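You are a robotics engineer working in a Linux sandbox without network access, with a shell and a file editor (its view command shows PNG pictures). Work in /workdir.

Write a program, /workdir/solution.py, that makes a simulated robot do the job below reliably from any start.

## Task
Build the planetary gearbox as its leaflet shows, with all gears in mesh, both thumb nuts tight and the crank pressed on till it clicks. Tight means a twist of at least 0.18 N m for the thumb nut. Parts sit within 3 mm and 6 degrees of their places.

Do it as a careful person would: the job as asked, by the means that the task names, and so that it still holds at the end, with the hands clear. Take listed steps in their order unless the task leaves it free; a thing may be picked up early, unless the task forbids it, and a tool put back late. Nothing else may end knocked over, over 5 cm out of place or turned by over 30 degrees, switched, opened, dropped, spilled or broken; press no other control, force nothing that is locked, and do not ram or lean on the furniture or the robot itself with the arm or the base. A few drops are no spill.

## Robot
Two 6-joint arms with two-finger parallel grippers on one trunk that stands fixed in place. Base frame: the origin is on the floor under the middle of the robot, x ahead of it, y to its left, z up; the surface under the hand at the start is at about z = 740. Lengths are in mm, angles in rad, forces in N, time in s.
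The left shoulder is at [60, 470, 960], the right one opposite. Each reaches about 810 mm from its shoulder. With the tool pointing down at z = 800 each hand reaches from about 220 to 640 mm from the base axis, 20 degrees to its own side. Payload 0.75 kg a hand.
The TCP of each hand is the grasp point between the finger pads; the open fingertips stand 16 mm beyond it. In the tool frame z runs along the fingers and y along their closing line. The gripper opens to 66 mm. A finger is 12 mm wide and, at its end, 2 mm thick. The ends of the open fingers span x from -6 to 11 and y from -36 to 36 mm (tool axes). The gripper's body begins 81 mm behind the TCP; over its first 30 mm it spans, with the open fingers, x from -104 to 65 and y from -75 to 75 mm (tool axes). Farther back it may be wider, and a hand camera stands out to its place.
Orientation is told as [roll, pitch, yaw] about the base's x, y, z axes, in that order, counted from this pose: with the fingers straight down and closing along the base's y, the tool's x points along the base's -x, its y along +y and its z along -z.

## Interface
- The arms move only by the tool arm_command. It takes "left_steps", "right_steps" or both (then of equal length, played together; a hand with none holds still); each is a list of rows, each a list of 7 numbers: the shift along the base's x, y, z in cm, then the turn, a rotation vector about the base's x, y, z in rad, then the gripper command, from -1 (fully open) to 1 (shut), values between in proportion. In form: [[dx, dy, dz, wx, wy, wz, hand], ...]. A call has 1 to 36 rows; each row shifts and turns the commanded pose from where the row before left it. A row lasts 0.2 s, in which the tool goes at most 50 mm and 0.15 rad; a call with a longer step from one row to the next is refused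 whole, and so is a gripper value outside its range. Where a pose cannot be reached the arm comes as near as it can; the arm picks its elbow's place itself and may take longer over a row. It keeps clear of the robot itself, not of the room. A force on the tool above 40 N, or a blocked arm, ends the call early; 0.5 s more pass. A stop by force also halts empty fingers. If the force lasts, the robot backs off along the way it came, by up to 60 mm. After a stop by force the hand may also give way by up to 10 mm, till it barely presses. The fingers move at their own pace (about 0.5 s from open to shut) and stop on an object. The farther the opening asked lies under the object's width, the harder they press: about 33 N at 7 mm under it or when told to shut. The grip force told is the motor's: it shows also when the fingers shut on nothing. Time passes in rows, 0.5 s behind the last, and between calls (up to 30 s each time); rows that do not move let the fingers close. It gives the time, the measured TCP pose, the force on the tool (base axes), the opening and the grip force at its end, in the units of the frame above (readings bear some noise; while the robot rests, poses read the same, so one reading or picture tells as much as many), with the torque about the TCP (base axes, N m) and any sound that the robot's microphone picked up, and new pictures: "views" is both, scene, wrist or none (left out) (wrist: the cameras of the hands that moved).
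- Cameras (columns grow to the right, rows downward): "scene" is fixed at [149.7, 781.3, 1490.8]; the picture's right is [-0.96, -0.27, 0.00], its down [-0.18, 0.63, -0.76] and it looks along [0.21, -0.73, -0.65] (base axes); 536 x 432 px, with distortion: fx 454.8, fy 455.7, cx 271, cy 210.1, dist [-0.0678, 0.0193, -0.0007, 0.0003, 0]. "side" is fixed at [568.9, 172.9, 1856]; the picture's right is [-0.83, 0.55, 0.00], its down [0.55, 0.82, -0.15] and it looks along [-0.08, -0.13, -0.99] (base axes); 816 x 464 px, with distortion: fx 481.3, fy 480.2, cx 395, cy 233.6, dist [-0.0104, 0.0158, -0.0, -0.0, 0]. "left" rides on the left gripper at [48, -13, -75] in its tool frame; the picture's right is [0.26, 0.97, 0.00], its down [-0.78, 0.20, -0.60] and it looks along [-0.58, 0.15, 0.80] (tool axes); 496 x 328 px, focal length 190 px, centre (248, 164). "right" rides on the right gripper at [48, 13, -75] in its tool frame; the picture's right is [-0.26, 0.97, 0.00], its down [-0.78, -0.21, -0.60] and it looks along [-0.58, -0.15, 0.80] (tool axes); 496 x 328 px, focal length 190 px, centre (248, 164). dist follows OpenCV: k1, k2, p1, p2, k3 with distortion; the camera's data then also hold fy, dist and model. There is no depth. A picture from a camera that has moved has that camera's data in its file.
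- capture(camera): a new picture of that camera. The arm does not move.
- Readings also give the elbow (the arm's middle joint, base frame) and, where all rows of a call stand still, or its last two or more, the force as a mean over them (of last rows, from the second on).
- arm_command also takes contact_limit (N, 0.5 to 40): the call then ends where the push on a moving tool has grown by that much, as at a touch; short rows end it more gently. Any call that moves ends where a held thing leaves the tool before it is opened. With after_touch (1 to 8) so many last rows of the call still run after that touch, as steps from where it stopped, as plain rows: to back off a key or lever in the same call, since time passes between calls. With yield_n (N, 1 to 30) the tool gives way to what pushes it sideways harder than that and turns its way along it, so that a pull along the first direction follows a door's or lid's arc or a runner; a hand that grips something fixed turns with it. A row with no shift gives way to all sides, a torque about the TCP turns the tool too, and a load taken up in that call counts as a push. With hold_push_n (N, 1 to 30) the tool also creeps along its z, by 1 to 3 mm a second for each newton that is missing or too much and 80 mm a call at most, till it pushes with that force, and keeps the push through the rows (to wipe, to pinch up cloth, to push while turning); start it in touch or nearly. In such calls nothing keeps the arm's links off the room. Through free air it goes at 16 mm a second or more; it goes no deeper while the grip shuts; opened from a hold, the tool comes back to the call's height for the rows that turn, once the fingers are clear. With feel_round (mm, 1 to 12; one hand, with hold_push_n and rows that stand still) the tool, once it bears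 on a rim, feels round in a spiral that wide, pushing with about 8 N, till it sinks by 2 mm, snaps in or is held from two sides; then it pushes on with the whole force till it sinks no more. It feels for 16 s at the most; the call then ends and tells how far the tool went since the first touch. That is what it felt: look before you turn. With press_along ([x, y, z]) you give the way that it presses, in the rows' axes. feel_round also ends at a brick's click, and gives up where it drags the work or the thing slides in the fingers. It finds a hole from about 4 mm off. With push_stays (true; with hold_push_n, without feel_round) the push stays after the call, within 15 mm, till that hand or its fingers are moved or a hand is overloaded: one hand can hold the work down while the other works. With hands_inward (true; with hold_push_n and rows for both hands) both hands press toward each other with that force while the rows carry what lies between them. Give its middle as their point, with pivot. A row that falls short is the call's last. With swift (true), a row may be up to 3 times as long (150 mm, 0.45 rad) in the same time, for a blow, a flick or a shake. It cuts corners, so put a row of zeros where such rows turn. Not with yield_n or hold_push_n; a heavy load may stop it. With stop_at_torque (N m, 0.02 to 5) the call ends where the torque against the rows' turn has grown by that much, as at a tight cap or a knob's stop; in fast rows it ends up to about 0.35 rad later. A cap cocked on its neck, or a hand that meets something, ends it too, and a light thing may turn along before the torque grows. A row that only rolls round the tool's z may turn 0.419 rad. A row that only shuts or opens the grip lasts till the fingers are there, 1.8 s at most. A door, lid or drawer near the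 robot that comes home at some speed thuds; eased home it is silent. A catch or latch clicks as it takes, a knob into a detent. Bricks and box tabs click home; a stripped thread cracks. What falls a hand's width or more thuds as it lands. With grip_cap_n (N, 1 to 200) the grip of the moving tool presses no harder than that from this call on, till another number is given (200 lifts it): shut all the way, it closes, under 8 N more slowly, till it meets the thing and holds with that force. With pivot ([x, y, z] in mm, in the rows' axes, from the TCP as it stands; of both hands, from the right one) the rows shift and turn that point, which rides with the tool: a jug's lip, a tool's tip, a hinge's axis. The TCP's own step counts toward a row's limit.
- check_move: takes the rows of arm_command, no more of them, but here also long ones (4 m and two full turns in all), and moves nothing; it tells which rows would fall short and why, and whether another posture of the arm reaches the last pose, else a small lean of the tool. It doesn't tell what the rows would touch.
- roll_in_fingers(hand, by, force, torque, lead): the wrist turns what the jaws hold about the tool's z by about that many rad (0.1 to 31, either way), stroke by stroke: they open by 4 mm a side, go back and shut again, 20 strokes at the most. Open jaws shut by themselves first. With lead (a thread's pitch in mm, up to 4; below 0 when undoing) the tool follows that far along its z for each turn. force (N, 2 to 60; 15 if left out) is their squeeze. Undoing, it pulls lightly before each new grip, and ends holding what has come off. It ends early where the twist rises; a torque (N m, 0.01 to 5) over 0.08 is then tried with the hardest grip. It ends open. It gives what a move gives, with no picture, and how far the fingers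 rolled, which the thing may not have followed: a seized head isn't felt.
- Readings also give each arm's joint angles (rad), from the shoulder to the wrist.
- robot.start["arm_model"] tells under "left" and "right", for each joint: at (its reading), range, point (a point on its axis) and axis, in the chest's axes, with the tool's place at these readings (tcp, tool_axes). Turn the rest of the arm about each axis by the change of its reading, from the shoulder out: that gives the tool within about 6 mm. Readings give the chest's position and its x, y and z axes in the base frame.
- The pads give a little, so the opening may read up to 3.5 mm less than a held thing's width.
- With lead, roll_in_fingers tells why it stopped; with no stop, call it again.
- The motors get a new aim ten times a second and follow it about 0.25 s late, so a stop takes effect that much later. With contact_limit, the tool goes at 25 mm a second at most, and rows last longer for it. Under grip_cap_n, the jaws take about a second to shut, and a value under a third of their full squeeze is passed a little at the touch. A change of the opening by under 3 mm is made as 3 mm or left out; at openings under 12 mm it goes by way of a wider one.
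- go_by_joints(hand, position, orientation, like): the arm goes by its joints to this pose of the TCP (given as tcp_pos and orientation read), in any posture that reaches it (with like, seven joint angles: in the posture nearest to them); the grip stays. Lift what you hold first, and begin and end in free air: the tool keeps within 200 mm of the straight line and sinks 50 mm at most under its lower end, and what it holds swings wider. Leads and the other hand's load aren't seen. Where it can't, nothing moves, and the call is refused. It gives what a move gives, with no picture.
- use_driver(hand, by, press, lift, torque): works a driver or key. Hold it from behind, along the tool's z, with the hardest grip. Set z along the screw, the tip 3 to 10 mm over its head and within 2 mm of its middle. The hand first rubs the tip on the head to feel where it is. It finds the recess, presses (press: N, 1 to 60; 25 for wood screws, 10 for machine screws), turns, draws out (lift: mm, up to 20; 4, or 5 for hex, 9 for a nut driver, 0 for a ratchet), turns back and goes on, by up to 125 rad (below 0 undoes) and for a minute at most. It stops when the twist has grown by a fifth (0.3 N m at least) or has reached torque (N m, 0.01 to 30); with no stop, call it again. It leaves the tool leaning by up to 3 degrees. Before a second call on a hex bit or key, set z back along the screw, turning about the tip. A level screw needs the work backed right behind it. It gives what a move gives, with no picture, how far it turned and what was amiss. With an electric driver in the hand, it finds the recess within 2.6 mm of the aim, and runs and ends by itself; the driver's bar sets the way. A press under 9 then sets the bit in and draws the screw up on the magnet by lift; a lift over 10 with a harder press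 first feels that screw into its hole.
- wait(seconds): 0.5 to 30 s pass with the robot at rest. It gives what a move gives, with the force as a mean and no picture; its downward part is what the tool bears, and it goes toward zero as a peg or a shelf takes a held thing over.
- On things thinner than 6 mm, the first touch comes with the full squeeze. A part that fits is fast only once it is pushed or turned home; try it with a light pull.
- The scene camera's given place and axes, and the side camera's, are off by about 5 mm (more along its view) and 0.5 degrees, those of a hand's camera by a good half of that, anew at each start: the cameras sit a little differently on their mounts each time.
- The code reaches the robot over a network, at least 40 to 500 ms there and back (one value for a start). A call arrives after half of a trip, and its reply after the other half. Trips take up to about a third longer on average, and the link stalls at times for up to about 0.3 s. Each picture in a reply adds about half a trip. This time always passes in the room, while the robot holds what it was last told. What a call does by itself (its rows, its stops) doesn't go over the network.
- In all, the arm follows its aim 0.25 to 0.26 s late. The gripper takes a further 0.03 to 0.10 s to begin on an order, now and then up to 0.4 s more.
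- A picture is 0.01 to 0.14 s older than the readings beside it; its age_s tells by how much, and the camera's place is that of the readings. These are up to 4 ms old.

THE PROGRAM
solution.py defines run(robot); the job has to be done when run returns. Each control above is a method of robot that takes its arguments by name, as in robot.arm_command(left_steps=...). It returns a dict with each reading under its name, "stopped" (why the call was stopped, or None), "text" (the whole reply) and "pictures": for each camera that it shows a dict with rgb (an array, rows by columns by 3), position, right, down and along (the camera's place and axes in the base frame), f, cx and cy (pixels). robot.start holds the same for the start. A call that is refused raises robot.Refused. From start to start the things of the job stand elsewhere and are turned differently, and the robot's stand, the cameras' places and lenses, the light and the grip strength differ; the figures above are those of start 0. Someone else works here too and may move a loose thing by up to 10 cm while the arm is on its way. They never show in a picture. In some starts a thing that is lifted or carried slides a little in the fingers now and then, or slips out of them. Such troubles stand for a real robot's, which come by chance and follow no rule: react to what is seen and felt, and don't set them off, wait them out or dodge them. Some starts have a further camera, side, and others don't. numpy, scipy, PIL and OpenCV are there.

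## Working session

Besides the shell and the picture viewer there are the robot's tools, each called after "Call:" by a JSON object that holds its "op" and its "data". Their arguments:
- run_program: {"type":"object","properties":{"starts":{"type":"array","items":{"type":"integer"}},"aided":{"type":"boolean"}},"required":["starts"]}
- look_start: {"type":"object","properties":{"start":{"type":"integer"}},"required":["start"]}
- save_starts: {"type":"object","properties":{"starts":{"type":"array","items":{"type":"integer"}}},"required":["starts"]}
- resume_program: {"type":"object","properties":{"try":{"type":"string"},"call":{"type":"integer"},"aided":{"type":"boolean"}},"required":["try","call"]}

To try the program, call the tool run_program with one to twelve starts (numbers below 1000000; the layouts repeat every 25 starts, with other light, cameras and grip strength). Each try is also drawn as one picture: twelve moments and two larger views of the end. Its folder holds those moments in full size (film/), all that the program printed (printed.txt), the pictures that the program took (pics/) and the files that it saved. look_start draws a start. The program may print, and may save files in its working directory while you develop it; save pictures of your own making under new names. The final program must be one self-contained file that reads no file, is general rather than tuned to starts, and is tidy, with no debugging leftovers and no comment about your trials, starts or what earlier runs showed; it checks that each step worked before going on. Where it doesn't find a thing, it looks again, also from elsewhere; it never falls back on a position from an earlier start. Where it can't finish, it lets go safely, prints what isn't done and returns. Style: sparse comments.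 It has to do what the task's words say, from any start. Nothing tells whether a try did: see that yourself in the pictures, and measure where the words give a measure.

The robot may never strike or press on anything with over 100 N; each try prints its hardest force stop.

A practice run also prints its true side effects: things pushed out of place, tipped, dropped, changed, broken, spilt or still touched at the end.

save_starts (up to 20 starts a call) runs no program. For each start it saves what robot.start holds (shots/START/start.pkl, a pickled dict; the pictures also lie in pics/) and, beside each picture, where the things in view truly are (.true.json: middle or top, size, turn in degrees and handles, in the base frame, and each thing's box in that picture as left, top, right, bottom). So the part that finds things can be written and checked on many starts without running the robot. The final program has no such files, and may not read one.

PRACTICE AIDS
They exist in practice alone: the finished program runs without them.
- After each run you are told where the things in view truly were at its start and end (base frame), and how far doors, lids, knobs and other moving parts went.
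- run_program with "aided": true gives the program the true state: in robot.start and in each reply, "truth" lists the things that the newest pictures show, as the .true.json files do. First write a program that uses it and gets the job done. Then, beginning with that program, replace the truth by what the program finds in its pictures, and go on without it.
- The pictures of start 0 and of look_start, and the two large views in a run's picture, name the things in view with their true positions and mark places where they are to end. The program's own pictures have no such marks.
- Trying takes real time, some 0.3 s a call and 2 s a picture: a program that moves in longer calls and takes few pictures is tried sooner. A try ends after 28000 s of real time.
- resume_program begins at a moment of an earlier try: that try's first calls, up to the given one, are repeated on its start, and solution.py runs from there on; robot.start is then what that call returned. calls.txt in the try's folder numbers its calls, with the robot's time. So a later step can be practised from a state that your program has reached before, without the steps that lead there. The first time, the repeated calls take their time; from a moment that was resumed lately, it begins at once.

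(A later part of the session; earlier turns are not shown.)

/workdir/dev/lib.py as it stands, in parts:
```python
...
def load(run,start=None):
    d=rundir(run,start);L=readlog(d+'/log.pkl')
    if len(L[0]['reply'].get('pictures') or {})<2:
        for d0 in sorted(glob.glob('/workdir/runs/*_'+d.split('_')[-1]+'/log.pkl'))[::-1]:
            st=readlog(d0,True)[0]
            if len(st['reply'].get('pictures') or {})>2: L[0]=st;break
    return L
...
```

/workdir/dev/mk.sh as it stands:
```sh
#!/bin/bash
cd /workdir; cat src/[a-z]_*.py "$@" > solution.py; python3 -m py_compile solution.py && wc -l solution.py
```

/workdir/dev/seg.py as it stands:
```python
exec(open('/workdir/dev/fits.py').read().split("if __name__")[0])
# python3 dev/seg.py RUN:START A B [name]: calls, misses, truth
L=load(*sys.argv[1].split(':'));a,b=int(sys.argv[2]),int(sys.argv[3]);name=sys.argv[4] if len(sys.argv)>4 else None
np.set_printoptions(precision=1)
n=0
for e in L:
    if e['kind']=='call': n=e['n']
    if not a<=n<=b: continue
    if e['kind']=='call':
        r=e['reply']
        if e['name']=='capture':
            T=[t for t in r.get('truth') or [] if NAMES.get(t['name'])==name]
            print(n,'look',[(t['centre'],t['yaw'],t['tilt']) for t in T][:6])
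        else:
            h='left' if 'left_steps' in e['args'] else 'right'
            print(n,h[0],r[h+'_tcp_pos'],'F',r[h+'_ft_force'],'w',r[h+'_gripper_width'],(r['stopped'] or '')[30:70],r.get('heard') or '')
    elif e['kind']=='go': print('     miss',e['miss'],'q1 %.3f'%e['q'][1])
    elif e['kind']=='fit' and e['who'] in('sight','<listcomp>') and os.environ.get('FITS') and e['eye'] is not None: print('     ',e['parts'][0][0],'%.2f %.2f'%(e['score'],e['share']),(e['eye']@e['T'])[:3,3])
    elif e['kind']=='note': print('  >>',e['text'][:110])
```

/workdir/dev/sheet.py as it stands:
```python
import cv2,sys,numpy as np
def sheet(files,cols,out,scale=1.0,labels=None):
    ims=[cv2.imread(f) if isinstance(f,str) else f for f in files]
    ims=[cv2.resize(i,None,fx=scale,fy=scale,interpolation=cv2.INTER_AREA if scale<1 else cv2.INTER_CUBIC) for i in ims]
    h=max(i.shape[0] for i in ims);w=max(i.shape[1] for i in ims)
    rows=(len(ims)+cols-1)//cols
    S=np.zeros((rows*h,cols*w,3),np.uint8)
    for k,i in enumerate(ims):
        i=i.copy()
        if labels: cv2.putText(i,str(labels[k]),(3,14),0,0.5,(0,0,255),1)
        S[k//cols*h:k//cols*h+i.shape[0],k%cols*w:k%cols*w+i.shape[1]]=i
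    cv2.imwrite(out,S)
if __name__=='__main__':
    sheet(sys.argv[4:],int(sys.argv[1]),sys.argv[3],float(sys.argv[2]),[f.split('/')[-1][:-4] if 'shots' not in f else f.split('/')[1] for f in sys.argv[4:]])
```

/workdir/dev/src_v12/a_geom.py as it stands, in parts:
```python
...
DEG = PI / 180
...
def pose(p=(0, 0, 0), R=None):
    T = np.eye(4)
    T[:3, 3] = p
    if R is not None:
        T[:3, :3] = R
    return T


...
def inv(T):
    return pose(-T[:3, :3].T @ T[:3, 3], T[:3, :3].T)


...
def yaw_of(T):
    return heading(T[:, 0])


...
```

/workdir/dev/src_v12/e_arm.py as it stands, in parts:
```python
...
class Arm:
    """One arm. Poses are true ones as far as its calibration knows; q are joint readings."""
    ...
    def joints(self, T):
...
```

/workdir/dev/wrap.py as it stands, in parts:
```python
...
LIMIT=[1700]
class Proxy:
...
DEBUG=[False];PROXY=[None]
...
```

View /workdir/dev/v/a.png

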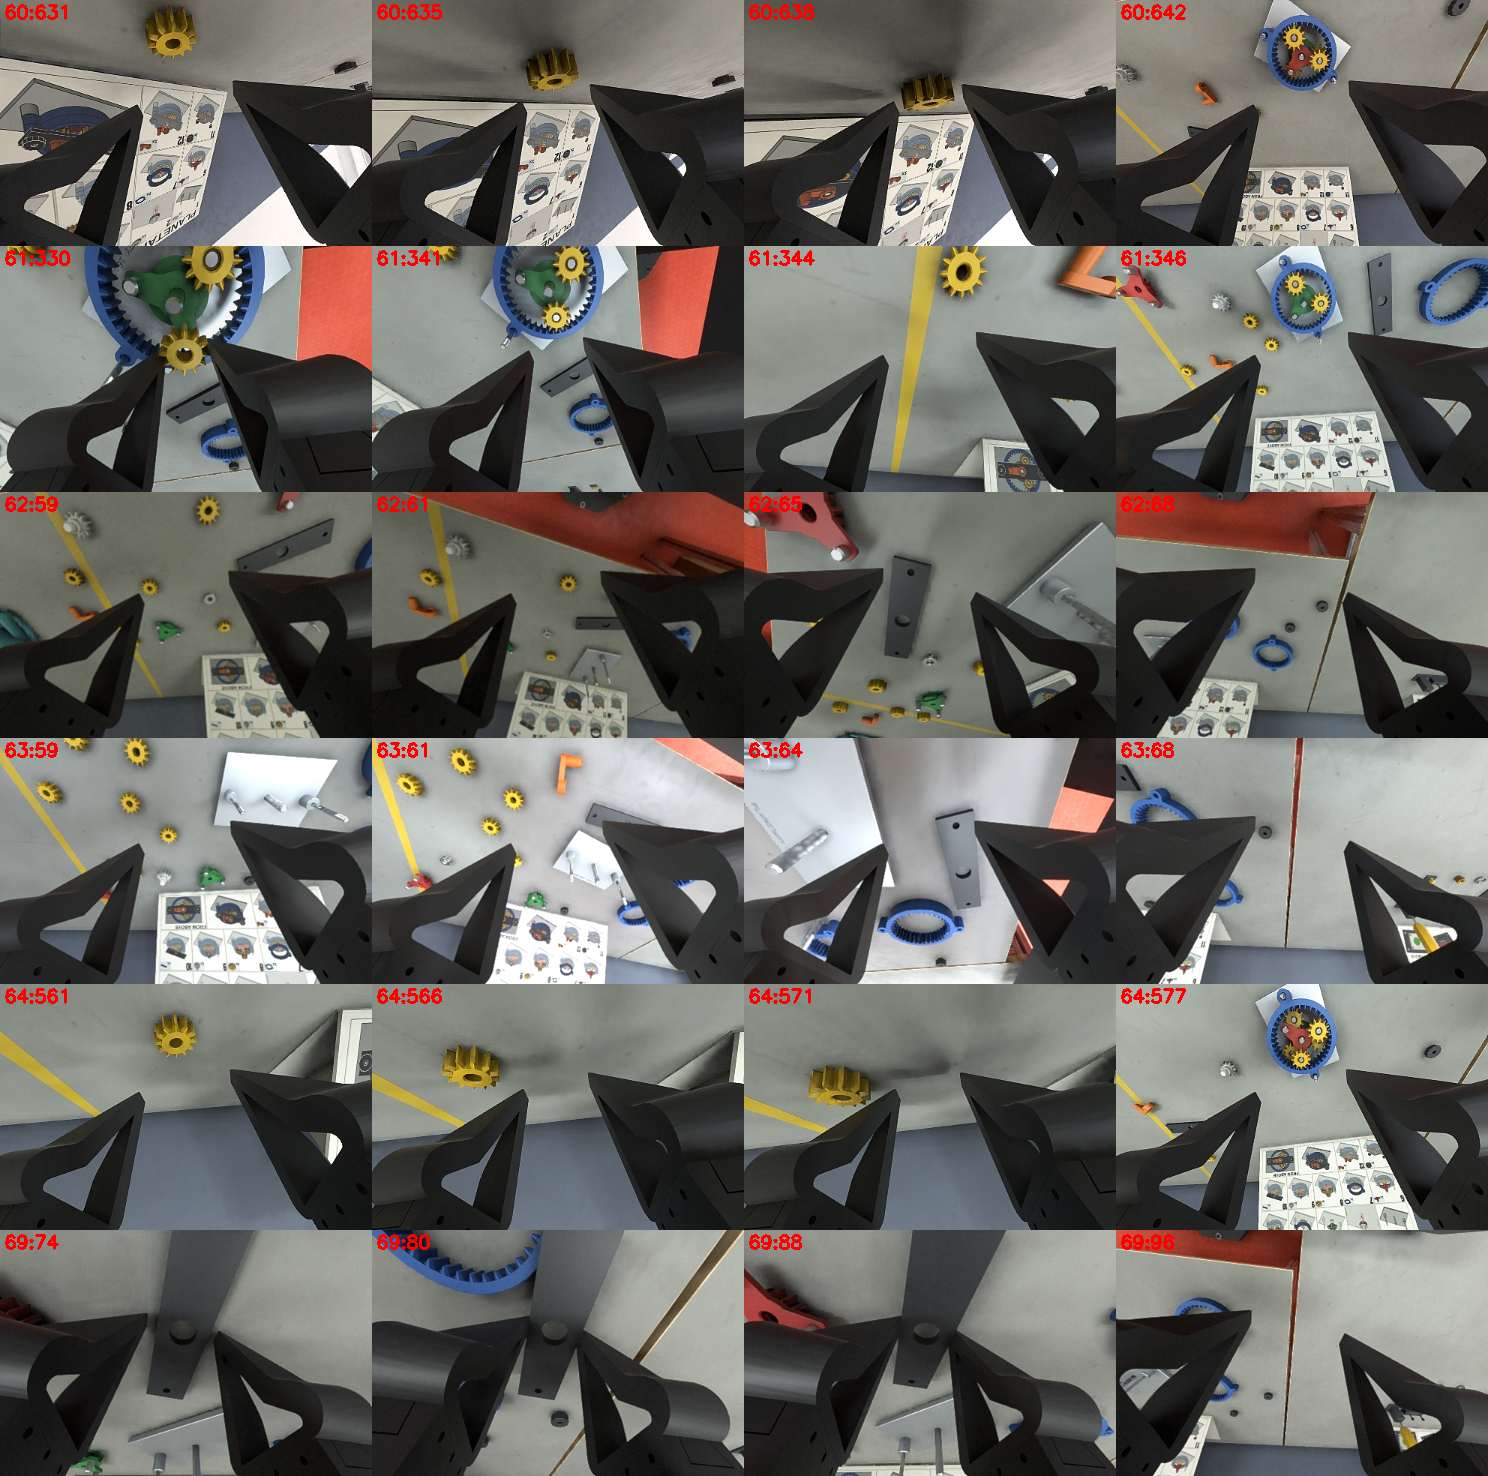

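```bash
cd /workdir; cat > /tmp/s4.py <<'EOF'
exec(open('/workdir/dev/lib.py').read())
from PIL import Image
def shot(s,n):
    p=glob.glob(f'/workdir/runs/057_start{s}/pics/{n:03d}_*.json')[0];j=json.load(open(p));j['rgb']=np.array(Image.open(p[:-4]+'png').convert('RGB'));return p.split('_')[-1][:-5],j
for s,ns in ((64,(559,561,566,571,623,628,633,639)),(60,(629,631,635,638,688,690,698,701)),(62,(65,)),(63,(64,)),(69,(64,66,70,74,80,88))):
    for n in ns:
        try: h,j=shot(s,n)
        except IndexError: continue
        sd=-1 if h=='left' else 1
        C=pose(j['position'],np.c_[j['right'],j['down'],j['along']])
        M=pose([48,13*sd,-75],np.c_[[-0.26*sd,.97,0],[-.78,-.205*sd,-.6],[-.58,-.15*sd,.8]])
        T=C@inv(M);a=Arm.__new__(Arm);a.side=sd;a.shoulder=np.array([60,-470*sd,960.])
        print(s,n,h,T[:3,3].round(1),'z',T[:3,2].round(2),'q',a.joints(T).round(2))
EOF
python3 /tmp/s4.py; ls runs/057_start69/pics/*.png | sed 's/.*\///' | sort -n | awk -F_ '$1>55 && $1<170' | tr '\n' ' '
```

```text
64 559 right [335.5  30.  877. ] z [-0.04  0.03 -1.  ] q [ 1.05  0.9   0.76  0.05  1.49 -0.85]
64 561 right [ 723.4 -327.2  814.8] z [ 0.55  0.23 -0.8 ] q [ 0.17  0.97  0.96  0.23  0.6  -0.29]
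64 566 right [ 725.3 -328.7  785.7] z [ 0.56  0.22 -0.8 ] q [ 0.17  1.02  0.96  0.25  0.54 -0.3 ]
64 571 right [ 725.8 -327.9  770.2] z [ 0.56  0.22 -0.8 ] q [ 0.17  1.05  0.95  0.25  0.51 -0.31]
64 623 right [ 726.8 -380.6  814.2] z [ 0.49 -0.01 -0.87] q [ 0.16  1.01  0.83 -0.13  0.79  0.36]
64 628 right [ 728.6 -379.3  785.6] z [ 0.5  -0.01 -0.87] q [ 0.16  1.07  0.82 -0.13  0.75  0.37]
64 633 right [ 727.8 -379.3  766.8] z [ 0.49 -0.01 -0.87] q [ 0.16  1.1   0.82 -0.14  0.72  0.38]
64 639 right [ 524.1 -223.1  790.1] z [ 0.47 -0.01 -0.88] q [ 0.59  0.62  1.69 -0.61  0.5   1.24]
60 629 right [358.9  12.6 884.1] z [-0.1   0.06 -0.99] q [ 0.98  0.88  0.76  0.11  1.51 -0.19]
60 631 right [654.4 -86.5 810.8] z [ 0.52  0.54 -0.66] q [ 0.51  1.03  0.96  0.62  0.39 -0.69]
60 635 right [655.6 -88.8 782.4] z [ 0.53  0.54 -0.65] q [ 0.51  1.08  0.96  0.71  0.34 -0.79]
60 638 right [655.4 -88.3 767.5] z [ 0.53  0.54 -0.66] q [ 0.51  1.11  0.94  0.72  0.33 -0.81]
60 688 right [ 484.  -152.9  811.5] z [-0.06  0.09 -0.99] q [ 0.6   0.78  1.2   0.12  1.16 -0.  ]
60 690 right [ 484.  -152.   779.4] z [-0.06  0.09 -0.99] q [ 0.6   0.84  1.21  0.12  1.09 -0.01]
60 698 right [ 483.2 -152.8  764.9] z [-0.06  0.08 -0.99] q [ 0.61  0.86  1.22  0.11  1.07 -0.01]
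60 701 right [371.1 -37.1 866.5] z [-0.09  0.07 -0.99] q [0.91 0.72 1.12 0.11 1.3  1.78]
62 65 left [425.1  41.9 804.5] z [ 0.06  0.02 -1.  ] q [ 0.88  0.9   0.99 -0.06  1.23 -0.45]
63 64 right [309.3  24.2 803. ] z [-0.04  0.03 -1.  ] q [ 1.08  0.88  1.03  0.06  1.22 -0.55]
69 74 left [347.1  42.1 757.6] z [-0.03  0.04 -1.  ] q [0.98 0.86 1.24 0.   1.08 0.63]
69 80 left [420.9 331.6 782. ] z [-0.05  0.02 -1.  ] q [0.36 0.47 1.91 0.   0.81 0.37]
69 88 left [347.5  43.1 780.9] z [-0.03  0.05 -1.  ] q [0.98 0.82 1.23 0.   1.14 0.64]
056_right.png 059_right.png 061_right.png 065_left.png 072_left.png 074_left.png 080_left.png 088_left.png 096_left.png 099_left.png 101_left.png 103_left.png 105_left.png 108_left.png 110_left.png 112_left.png 114_left.png 117_left.png 120_right.png 122_right.png 125_right.png 127_right.png 129_right.png 131_right.png 134_right.png 136_right.png 138_right.png 140_right.png 144_left.png 147_left.png 152_left.png 156_left.png 165_left.png 169_right.png 
```

```bash
cd /workdir; cat >> /tmp/s4.py <<'EOF'
print()
for s in (62,63,69):
    ns=sorted(int(p.split('/')[-1].split('_')[0]) for p in glob.glob(f'/workdir/runs/057_start{s}/pics/*.json'))
    for n in [n for n in ns if (113<n<135 if s<69 else 140<n<170)]:
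        h,j=shot(s,n);sd=-1 if h=='left' else 1
        C=pose(j['position'],np.c_[j['right'],j['down'],j['along']])
        M=pose([48,13*sd,-75],np.c_[[-0.26*sd,.97,0],[-.78,-.205*sd,-.6],[-.58,-.15*sd,.8]])
        T=C@inv(M);print(s,n,h,T[:3,3].round(1),'yaw',round(yaw_of(T)/DEG))
EOF
python3 /tmp/s4.py | tail -18; cat > dev/cfg.py <<'EOF'
LIMIT[0]=175;DEBUG[0]=True
EOF
dev/mk.sh dev/wrap.py dev/t8.py dev/cfg.py; head -3 runs/057_start69/calls.txt; sed -n 120,150p runs/057_start69/calls.txt | tr '\n' ';'
```

```text
69 80 left [420.9 331.6 782. ] z [-0.05  0.02 -1.  ] q [0.36 0.47 1.91 0.   0.81 0.37]
69 88 left [347.5  43.1 780.9] z [-0.03  0.05 -1.  ] q [0.98 0.82 1.23 0.   1.14 0.64]

62 117 right [437.2 -29.6 804.5] yaw -70
62 122 right [434.7 -28.5 774.2] yaw -70
62 125 right [433.2 -28.3 758. ] yaw -69
62 129 right [ 398.3 -154.8  779.7] yaw -130
63 114 right [266.6 -64.9 930.5] yaw -147
63 118 left [281.4  93.  799.8] yaw 96
63 120 left [281.2  91.5 774.2] yaw 96
63 122 left [281.4  92.4 757.3] yaw 96
63 130 left [353.  310.1 783.2] yaw 177
69 144 left [345.9  43.9 800.2] yaw 160
69 147 left [348.2  39.8 773.3] yaw 160
69 152 left [347.1  40.4 755.9] yaw 160
69 156 left [348.9 154.5 780.5] yaw -160
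69 165 left [348.6 153.7 800.1] yaw -160
69 169 right [330.9 -88.2 807.1] yaw -144
2062 solution.py
1 1.2 s arm_command
2 5.5 s arm_command
3 5.6 s capture
120 262.9 s arm_command;121 265.3 s arm_command;122 265.4 s capture;123 267.9 s arm_command;124 270.3 s arm_command;125 272.7 s arm_command;126 272.9 s capture;127 274.4 s arm_command;128 278.0 s arm_command;129 280.7 s arm_command;130 280.8 s capture;131 282.8 s arm_command;132 284.6 s arm_command;133 286.3 s arm_command;134 287.3 s arm_command;135 288.5 s arm_command;136 289.9 s arm_command;137 291.8 s arm_command;138 291.9 s capture;139 300.0 s arm_command;140 304.3 s arm_command;141 304.4 s capture;142 307.3 s arm_command;143 309.7 s arm_command;144 312.2 s arm_command;145 314.6 s arm_command;146 317.0 s arm_command;147 319.7 s arm_command;148 322.1 s arm_command;149 322.2 s capture;150 324.8 s arm_command;
```

Call:
{"op": "resume_program", "data": {"try": "057_start69", "call": 0}}

```text
refused: call: 1 to 1034 in that try
```

Call:
{"op": "save_starts", "data": {"starts": [69]}}

```text
shots/69: start.pkl, pics/000_scene.true.json, pics/000_right.true.json, pics/000_left.true.json, pics/000_side.true.json
```

```bash
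cd /workdir; cat > dev/cfg.py <<'EOF'
LIMIT[0]=150;DEBUG[0]=True
_pi=Proxy.__init__
def _init2(s,robot):
    _pi(s,robot);s.start=dict(robot.start);s.start['pictures']=pickle.load(open('/workdir/shots/69/start.pkl','rb'))['pictures']
Proxy.__init__=_init2
EOF
dev/mk.sh dev/wrap.py dev/t8.py dev/cfg.py; ls shots/69
```

```text
2066 solution.py
pics
start.pkl
```

Call:
{"op": "resume_program", "data": {"try": "057_start69", "call": 1}}

```text
start 69: the program ran to its end; ended at 327 s after 151 calls; force stops 0; side effects: none; picture: runs/059_start69/film.png
truly, at the start (base frame, mm): gearbox base middle [518.0, 33.0, 786.0], turned 116.0 degrees; thrust bearing middle [341.0, -295.0, 744.0], turned 57.0 degrees; pulley carrier middle [571.0, -151.0, 755.0], turned 11.0 degrees; geared carrier middle [328.0, -81.0, 756.0], turned -53.0 degrees; ring gear middle [540.0, 219.0, 750.0], turned -89.0 degrees; ring gear middle [349.0, 192.0, 750.0], turned -91.0 degrees; planet gear middle [581.0, -285.0, 747.0], turned 141.0 degrees; planet gear middle [421.0, -336.0, 747.0], turned 79.0 degrees; planet gear middle [495.0, -150.0, 747.0], turned 49.0 degrees; planet gear middle [509.0, -261.0, 747.0], turned -136.0 degrees; planet gear middle [283.0, -311.0, 747.0], turned -57.0 degrees; planet gear middle [464.0, -470.0, 747.0], turned 173.0 degrees; sun gear middle [387.0, -235.0, 758.0], turned -99.0 degrees; bridge bar middle [341.0, 36.0, 744.0], turned 159.0 degrees; thumb nut middle [672.0, 254.0, 747.0], turned -62.0 degrees; thumb nut middle [566.0, 371.0, 747.0], turned -14.0 degrees
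truly, at the end (base frame, mm): gearbox base middle [518.0, 33.0, 786.0], turned 116.0 degrees; thrust bearing middle [341.0, -295.0, 744.0], turned 57.0 degrees; pulley carrier middle [571.0, -151.0, 755.0], turned 11.0 degrees; geared carrier middle [427.0, -172.0, 756.0], turned -52.0 degrees; ring gear middle [540.0, 219.0, 750.0], turned -89.0 degrees; ring gear middle [349.0, 192.0, 750.0], turned -91.0 degrees; planet gear middle [581.0, -285.0, 747.0], turned 141.0 degrees; planet gear middle [421.0, -336.0, 747.0], turned 79.0 degrees; planet gear middle [495.0, -150.0, 747.0], turned 49.0 degrees; planet gear middle [509.0, -261.0, 747.0], turned -136.0 degrees; planet gear middle [283.0, -311.0, 747.0], turned -57.0 degrees; planet gear middle [464.0, -470.0, 747.0], turned 173.0 degrees; sun gear middle [387.0, -235.0, 758.0], turned -99.0 degrees; bridge bar middle [528.0, -392.0, 744.0], turned 158.0 degrees; thumb nut middle [672.0, 254.0, 747.0], turned -62.0 degrees; thumb nut middle [566.0, 371.0, 747.0], turned -14.0 degrees
[52] TROUBLE the bridge isn't where it was | ABORTED at placing the base
```

```bash
cd /workdir; cp dev/final_v12.py solution.py; cat runs/059_start69/notes.txt | cut -c1-160; python3 dev/seg.py 059:69 48 54 | cut -c1-200; python3 - <<'EOF'
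import cv2,glob,numpy as np
t=[]
for n in (65,72,74,80,88,144,156,165):
    im=cv2.imread(glob.glob(f'/workdir/runs/057_start69/pics/{n:03d}_*.png')[0]);cv2.putText(im,str(n),(4,18),0,0.6,(0,0,255),2);t.append(im)
t.append(cv2.resize(cv2.imread(sorted(glob.glob('/workdir/runs/057_start69/film/*.png'))[3]),(496,328)))
cv2.imwrite('/workdir/dev/v/a.png',np.vstack([np.hstack(t[i:i+3]) for i in (0,3,6)]))
EOF
ls runs/057_start69/film; sed -n 48,76p runs/057_start69/calls.txt | tr '\n' ';'
```

```text
[0] STEP 0 finding the parts
[49] search 17 []
[49] crank [(2, array([ 304.2, -158.6]), -15)] leaflet [ 674. -261.  740.] [720.  176.6 740. ]
[49] STEP 1 placing the base
[52] TROUBLE the bridge isn't where it was
[93] search 17 []
[107] pick bridge right lean 0 at [393.5 -21.6 742.1] w 34.7 cost 1.7
[112] lower bridge short -1.0 miss [0.3 0.2] F [-5.4 -0.5  5.7]
[115] put [ 532.5 -395.9  740. ]
[129] pick red right lean 0 at [329.4 -77.3 741.3] w 53.5 cost 1.6
[135] lower red short 0.5 miss [-1.4 -1.1] F [-1.6 -1.1  7.7]
[138] put [ 427.5 -170.9  740. ]
48 r [287.9, -107.9, 935.9] F [3.7, 6.4, -0.1] w 66.1  
     miss [2.1 1.2 0.5] q1 0.288
49 look []
  >> [49] search 17 []
  >> [49] crank [(2, array([ 304.2, -158.6]), -15)] leaflet [ 674. -261.  740.] [720.  176.6 740. ]
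  >> [49] STEP 1 placing the base
50 r [297.3, -444.3, 938.2] F [4.2, 1.2, 0.2] w 66.1  
     miss [ 1.7  1.4 -0.6] q1 -0.295
51 l [346.9, 46.2, 799.1] F [-2.8, 4.9, 1.6] w 66.1  
     miss [-1.4  3.8 -2.9] q1 0.780
52 look []
  >> [52] TROUBLE the bridge isn't where it was
53 l [257.9, 434.4, 931.0] F [3.5, -1.5, -0.6] w 66.1  
     miss [ 1.9 -0.2  2.5] q1 -0.403
54 look []
00_0s.png
01_47s.png
02_132s.png
03_189s.png
04_335s.png
05_531s.png
06_812s.png
07_1059s.png
08_1307s.png
09_1534s.png
10_1896s.png
11_2233s.png
48 73.4 s arm_command;49 73.5 s capture;50 107.4 s arm_command;51 111.8 s arm_command;52 112.0 s capture;53 114.9 s arm_command;54 117.3 s arm_command;55 119.8 s arm_command;56 122.2 s arm_command;57 122.3 s capture;58 124.8 s arm_command;59 124.9 s capture;60 126.4 s arm_command;61 131.8 s arm_command;62 134.5 s arm_command;63 137.1 s arm_command;64 137.2 s capture;65 139.1 s arm_command;66 140.9 s arm_command;67 142.7 s arm_command;68 148.0 s arm_command;69 150.4 s arm_command;70 150.5 s capture;71 152.5 s arm_command;72 154.1 s arm_command;73 155.3 s arm_command;74 156.7 s arm_command;75 158.5 s arm_command;76 163.0 s arm_command;
```

View /workdir/dev/v/a.png

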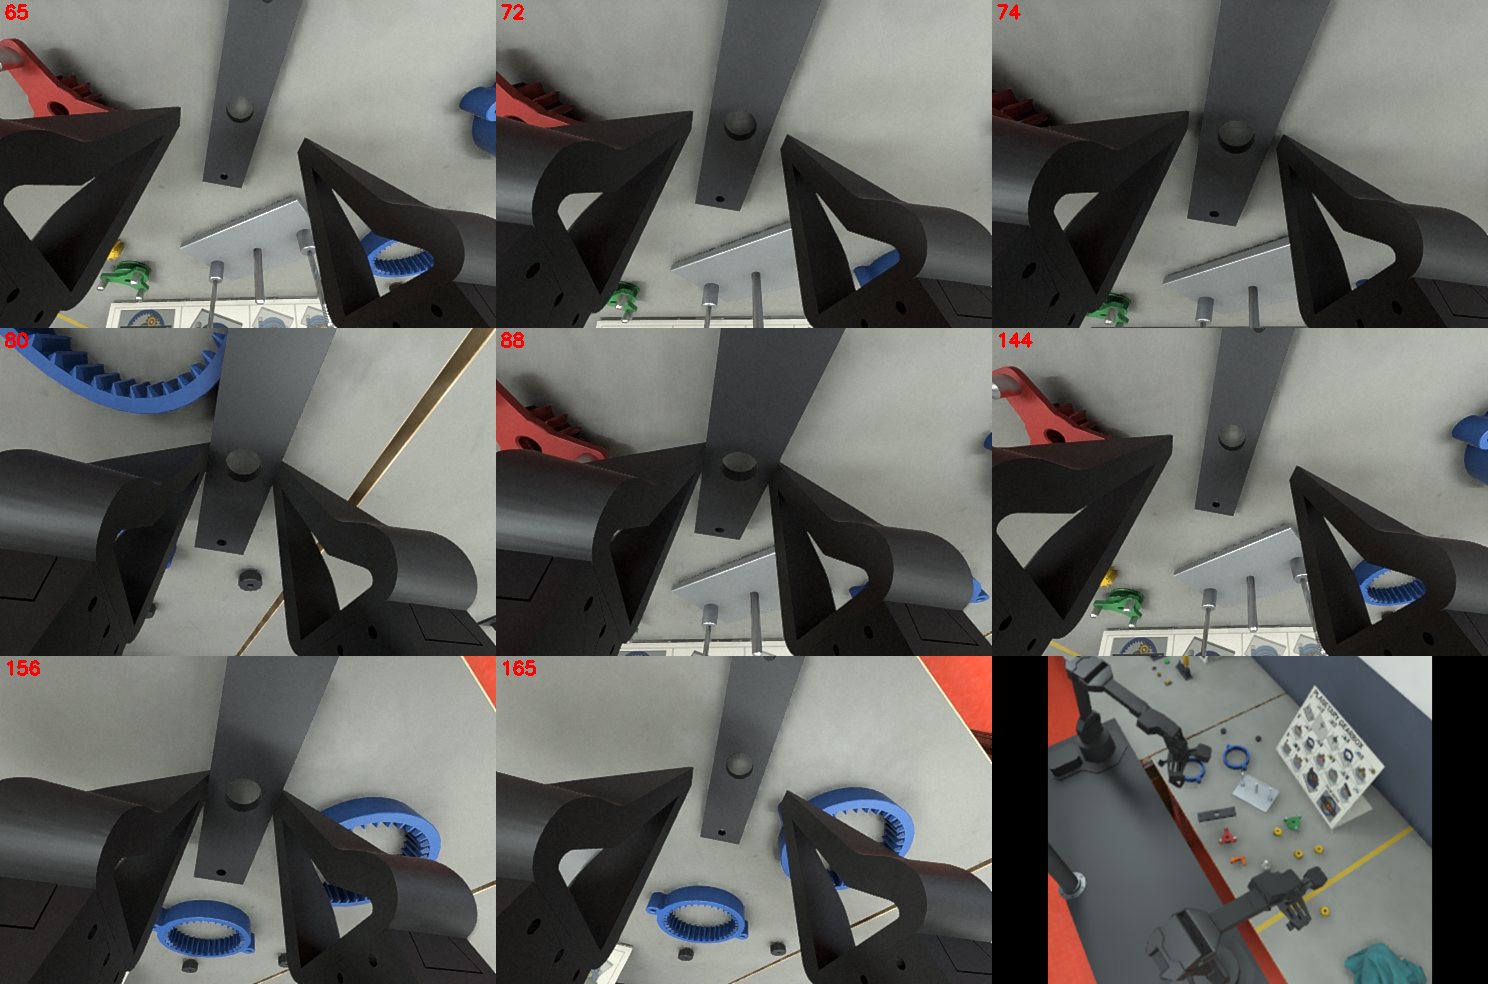

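```bash
cd /workdir; cmp solution.py runs/057_start60/solution.py && cmp solution.py runs/057_start69/solution.py && python3 -m py_compile solution.py && echo "identical to the tried file"; wc -l solution.py; grep -c "pickle\|open(\|truth" solution.py; tail -14 solution.py
```

```text
identical to the tried file
1921 solution.py
0


def run(robot):
    job = Job(robot)
    to_do = [("finding the parts", job.survey), ("placing the base", job.bring_base)]
    for name in ORDER:
        to_do += [(f"the {name}", functools.partial(job.build, name))] + [("tightening the nut", job.screw_down)] * (name == "nut")
    try:
        while to_do:
            job.attempt(to_do[0][1])
            del to_do[0]
    except Trouble as trouble:
        print(f"Stopped because {trouble}. Not done: {', '.join(what for what, _ in to_do)}.")
    job.retire()
```

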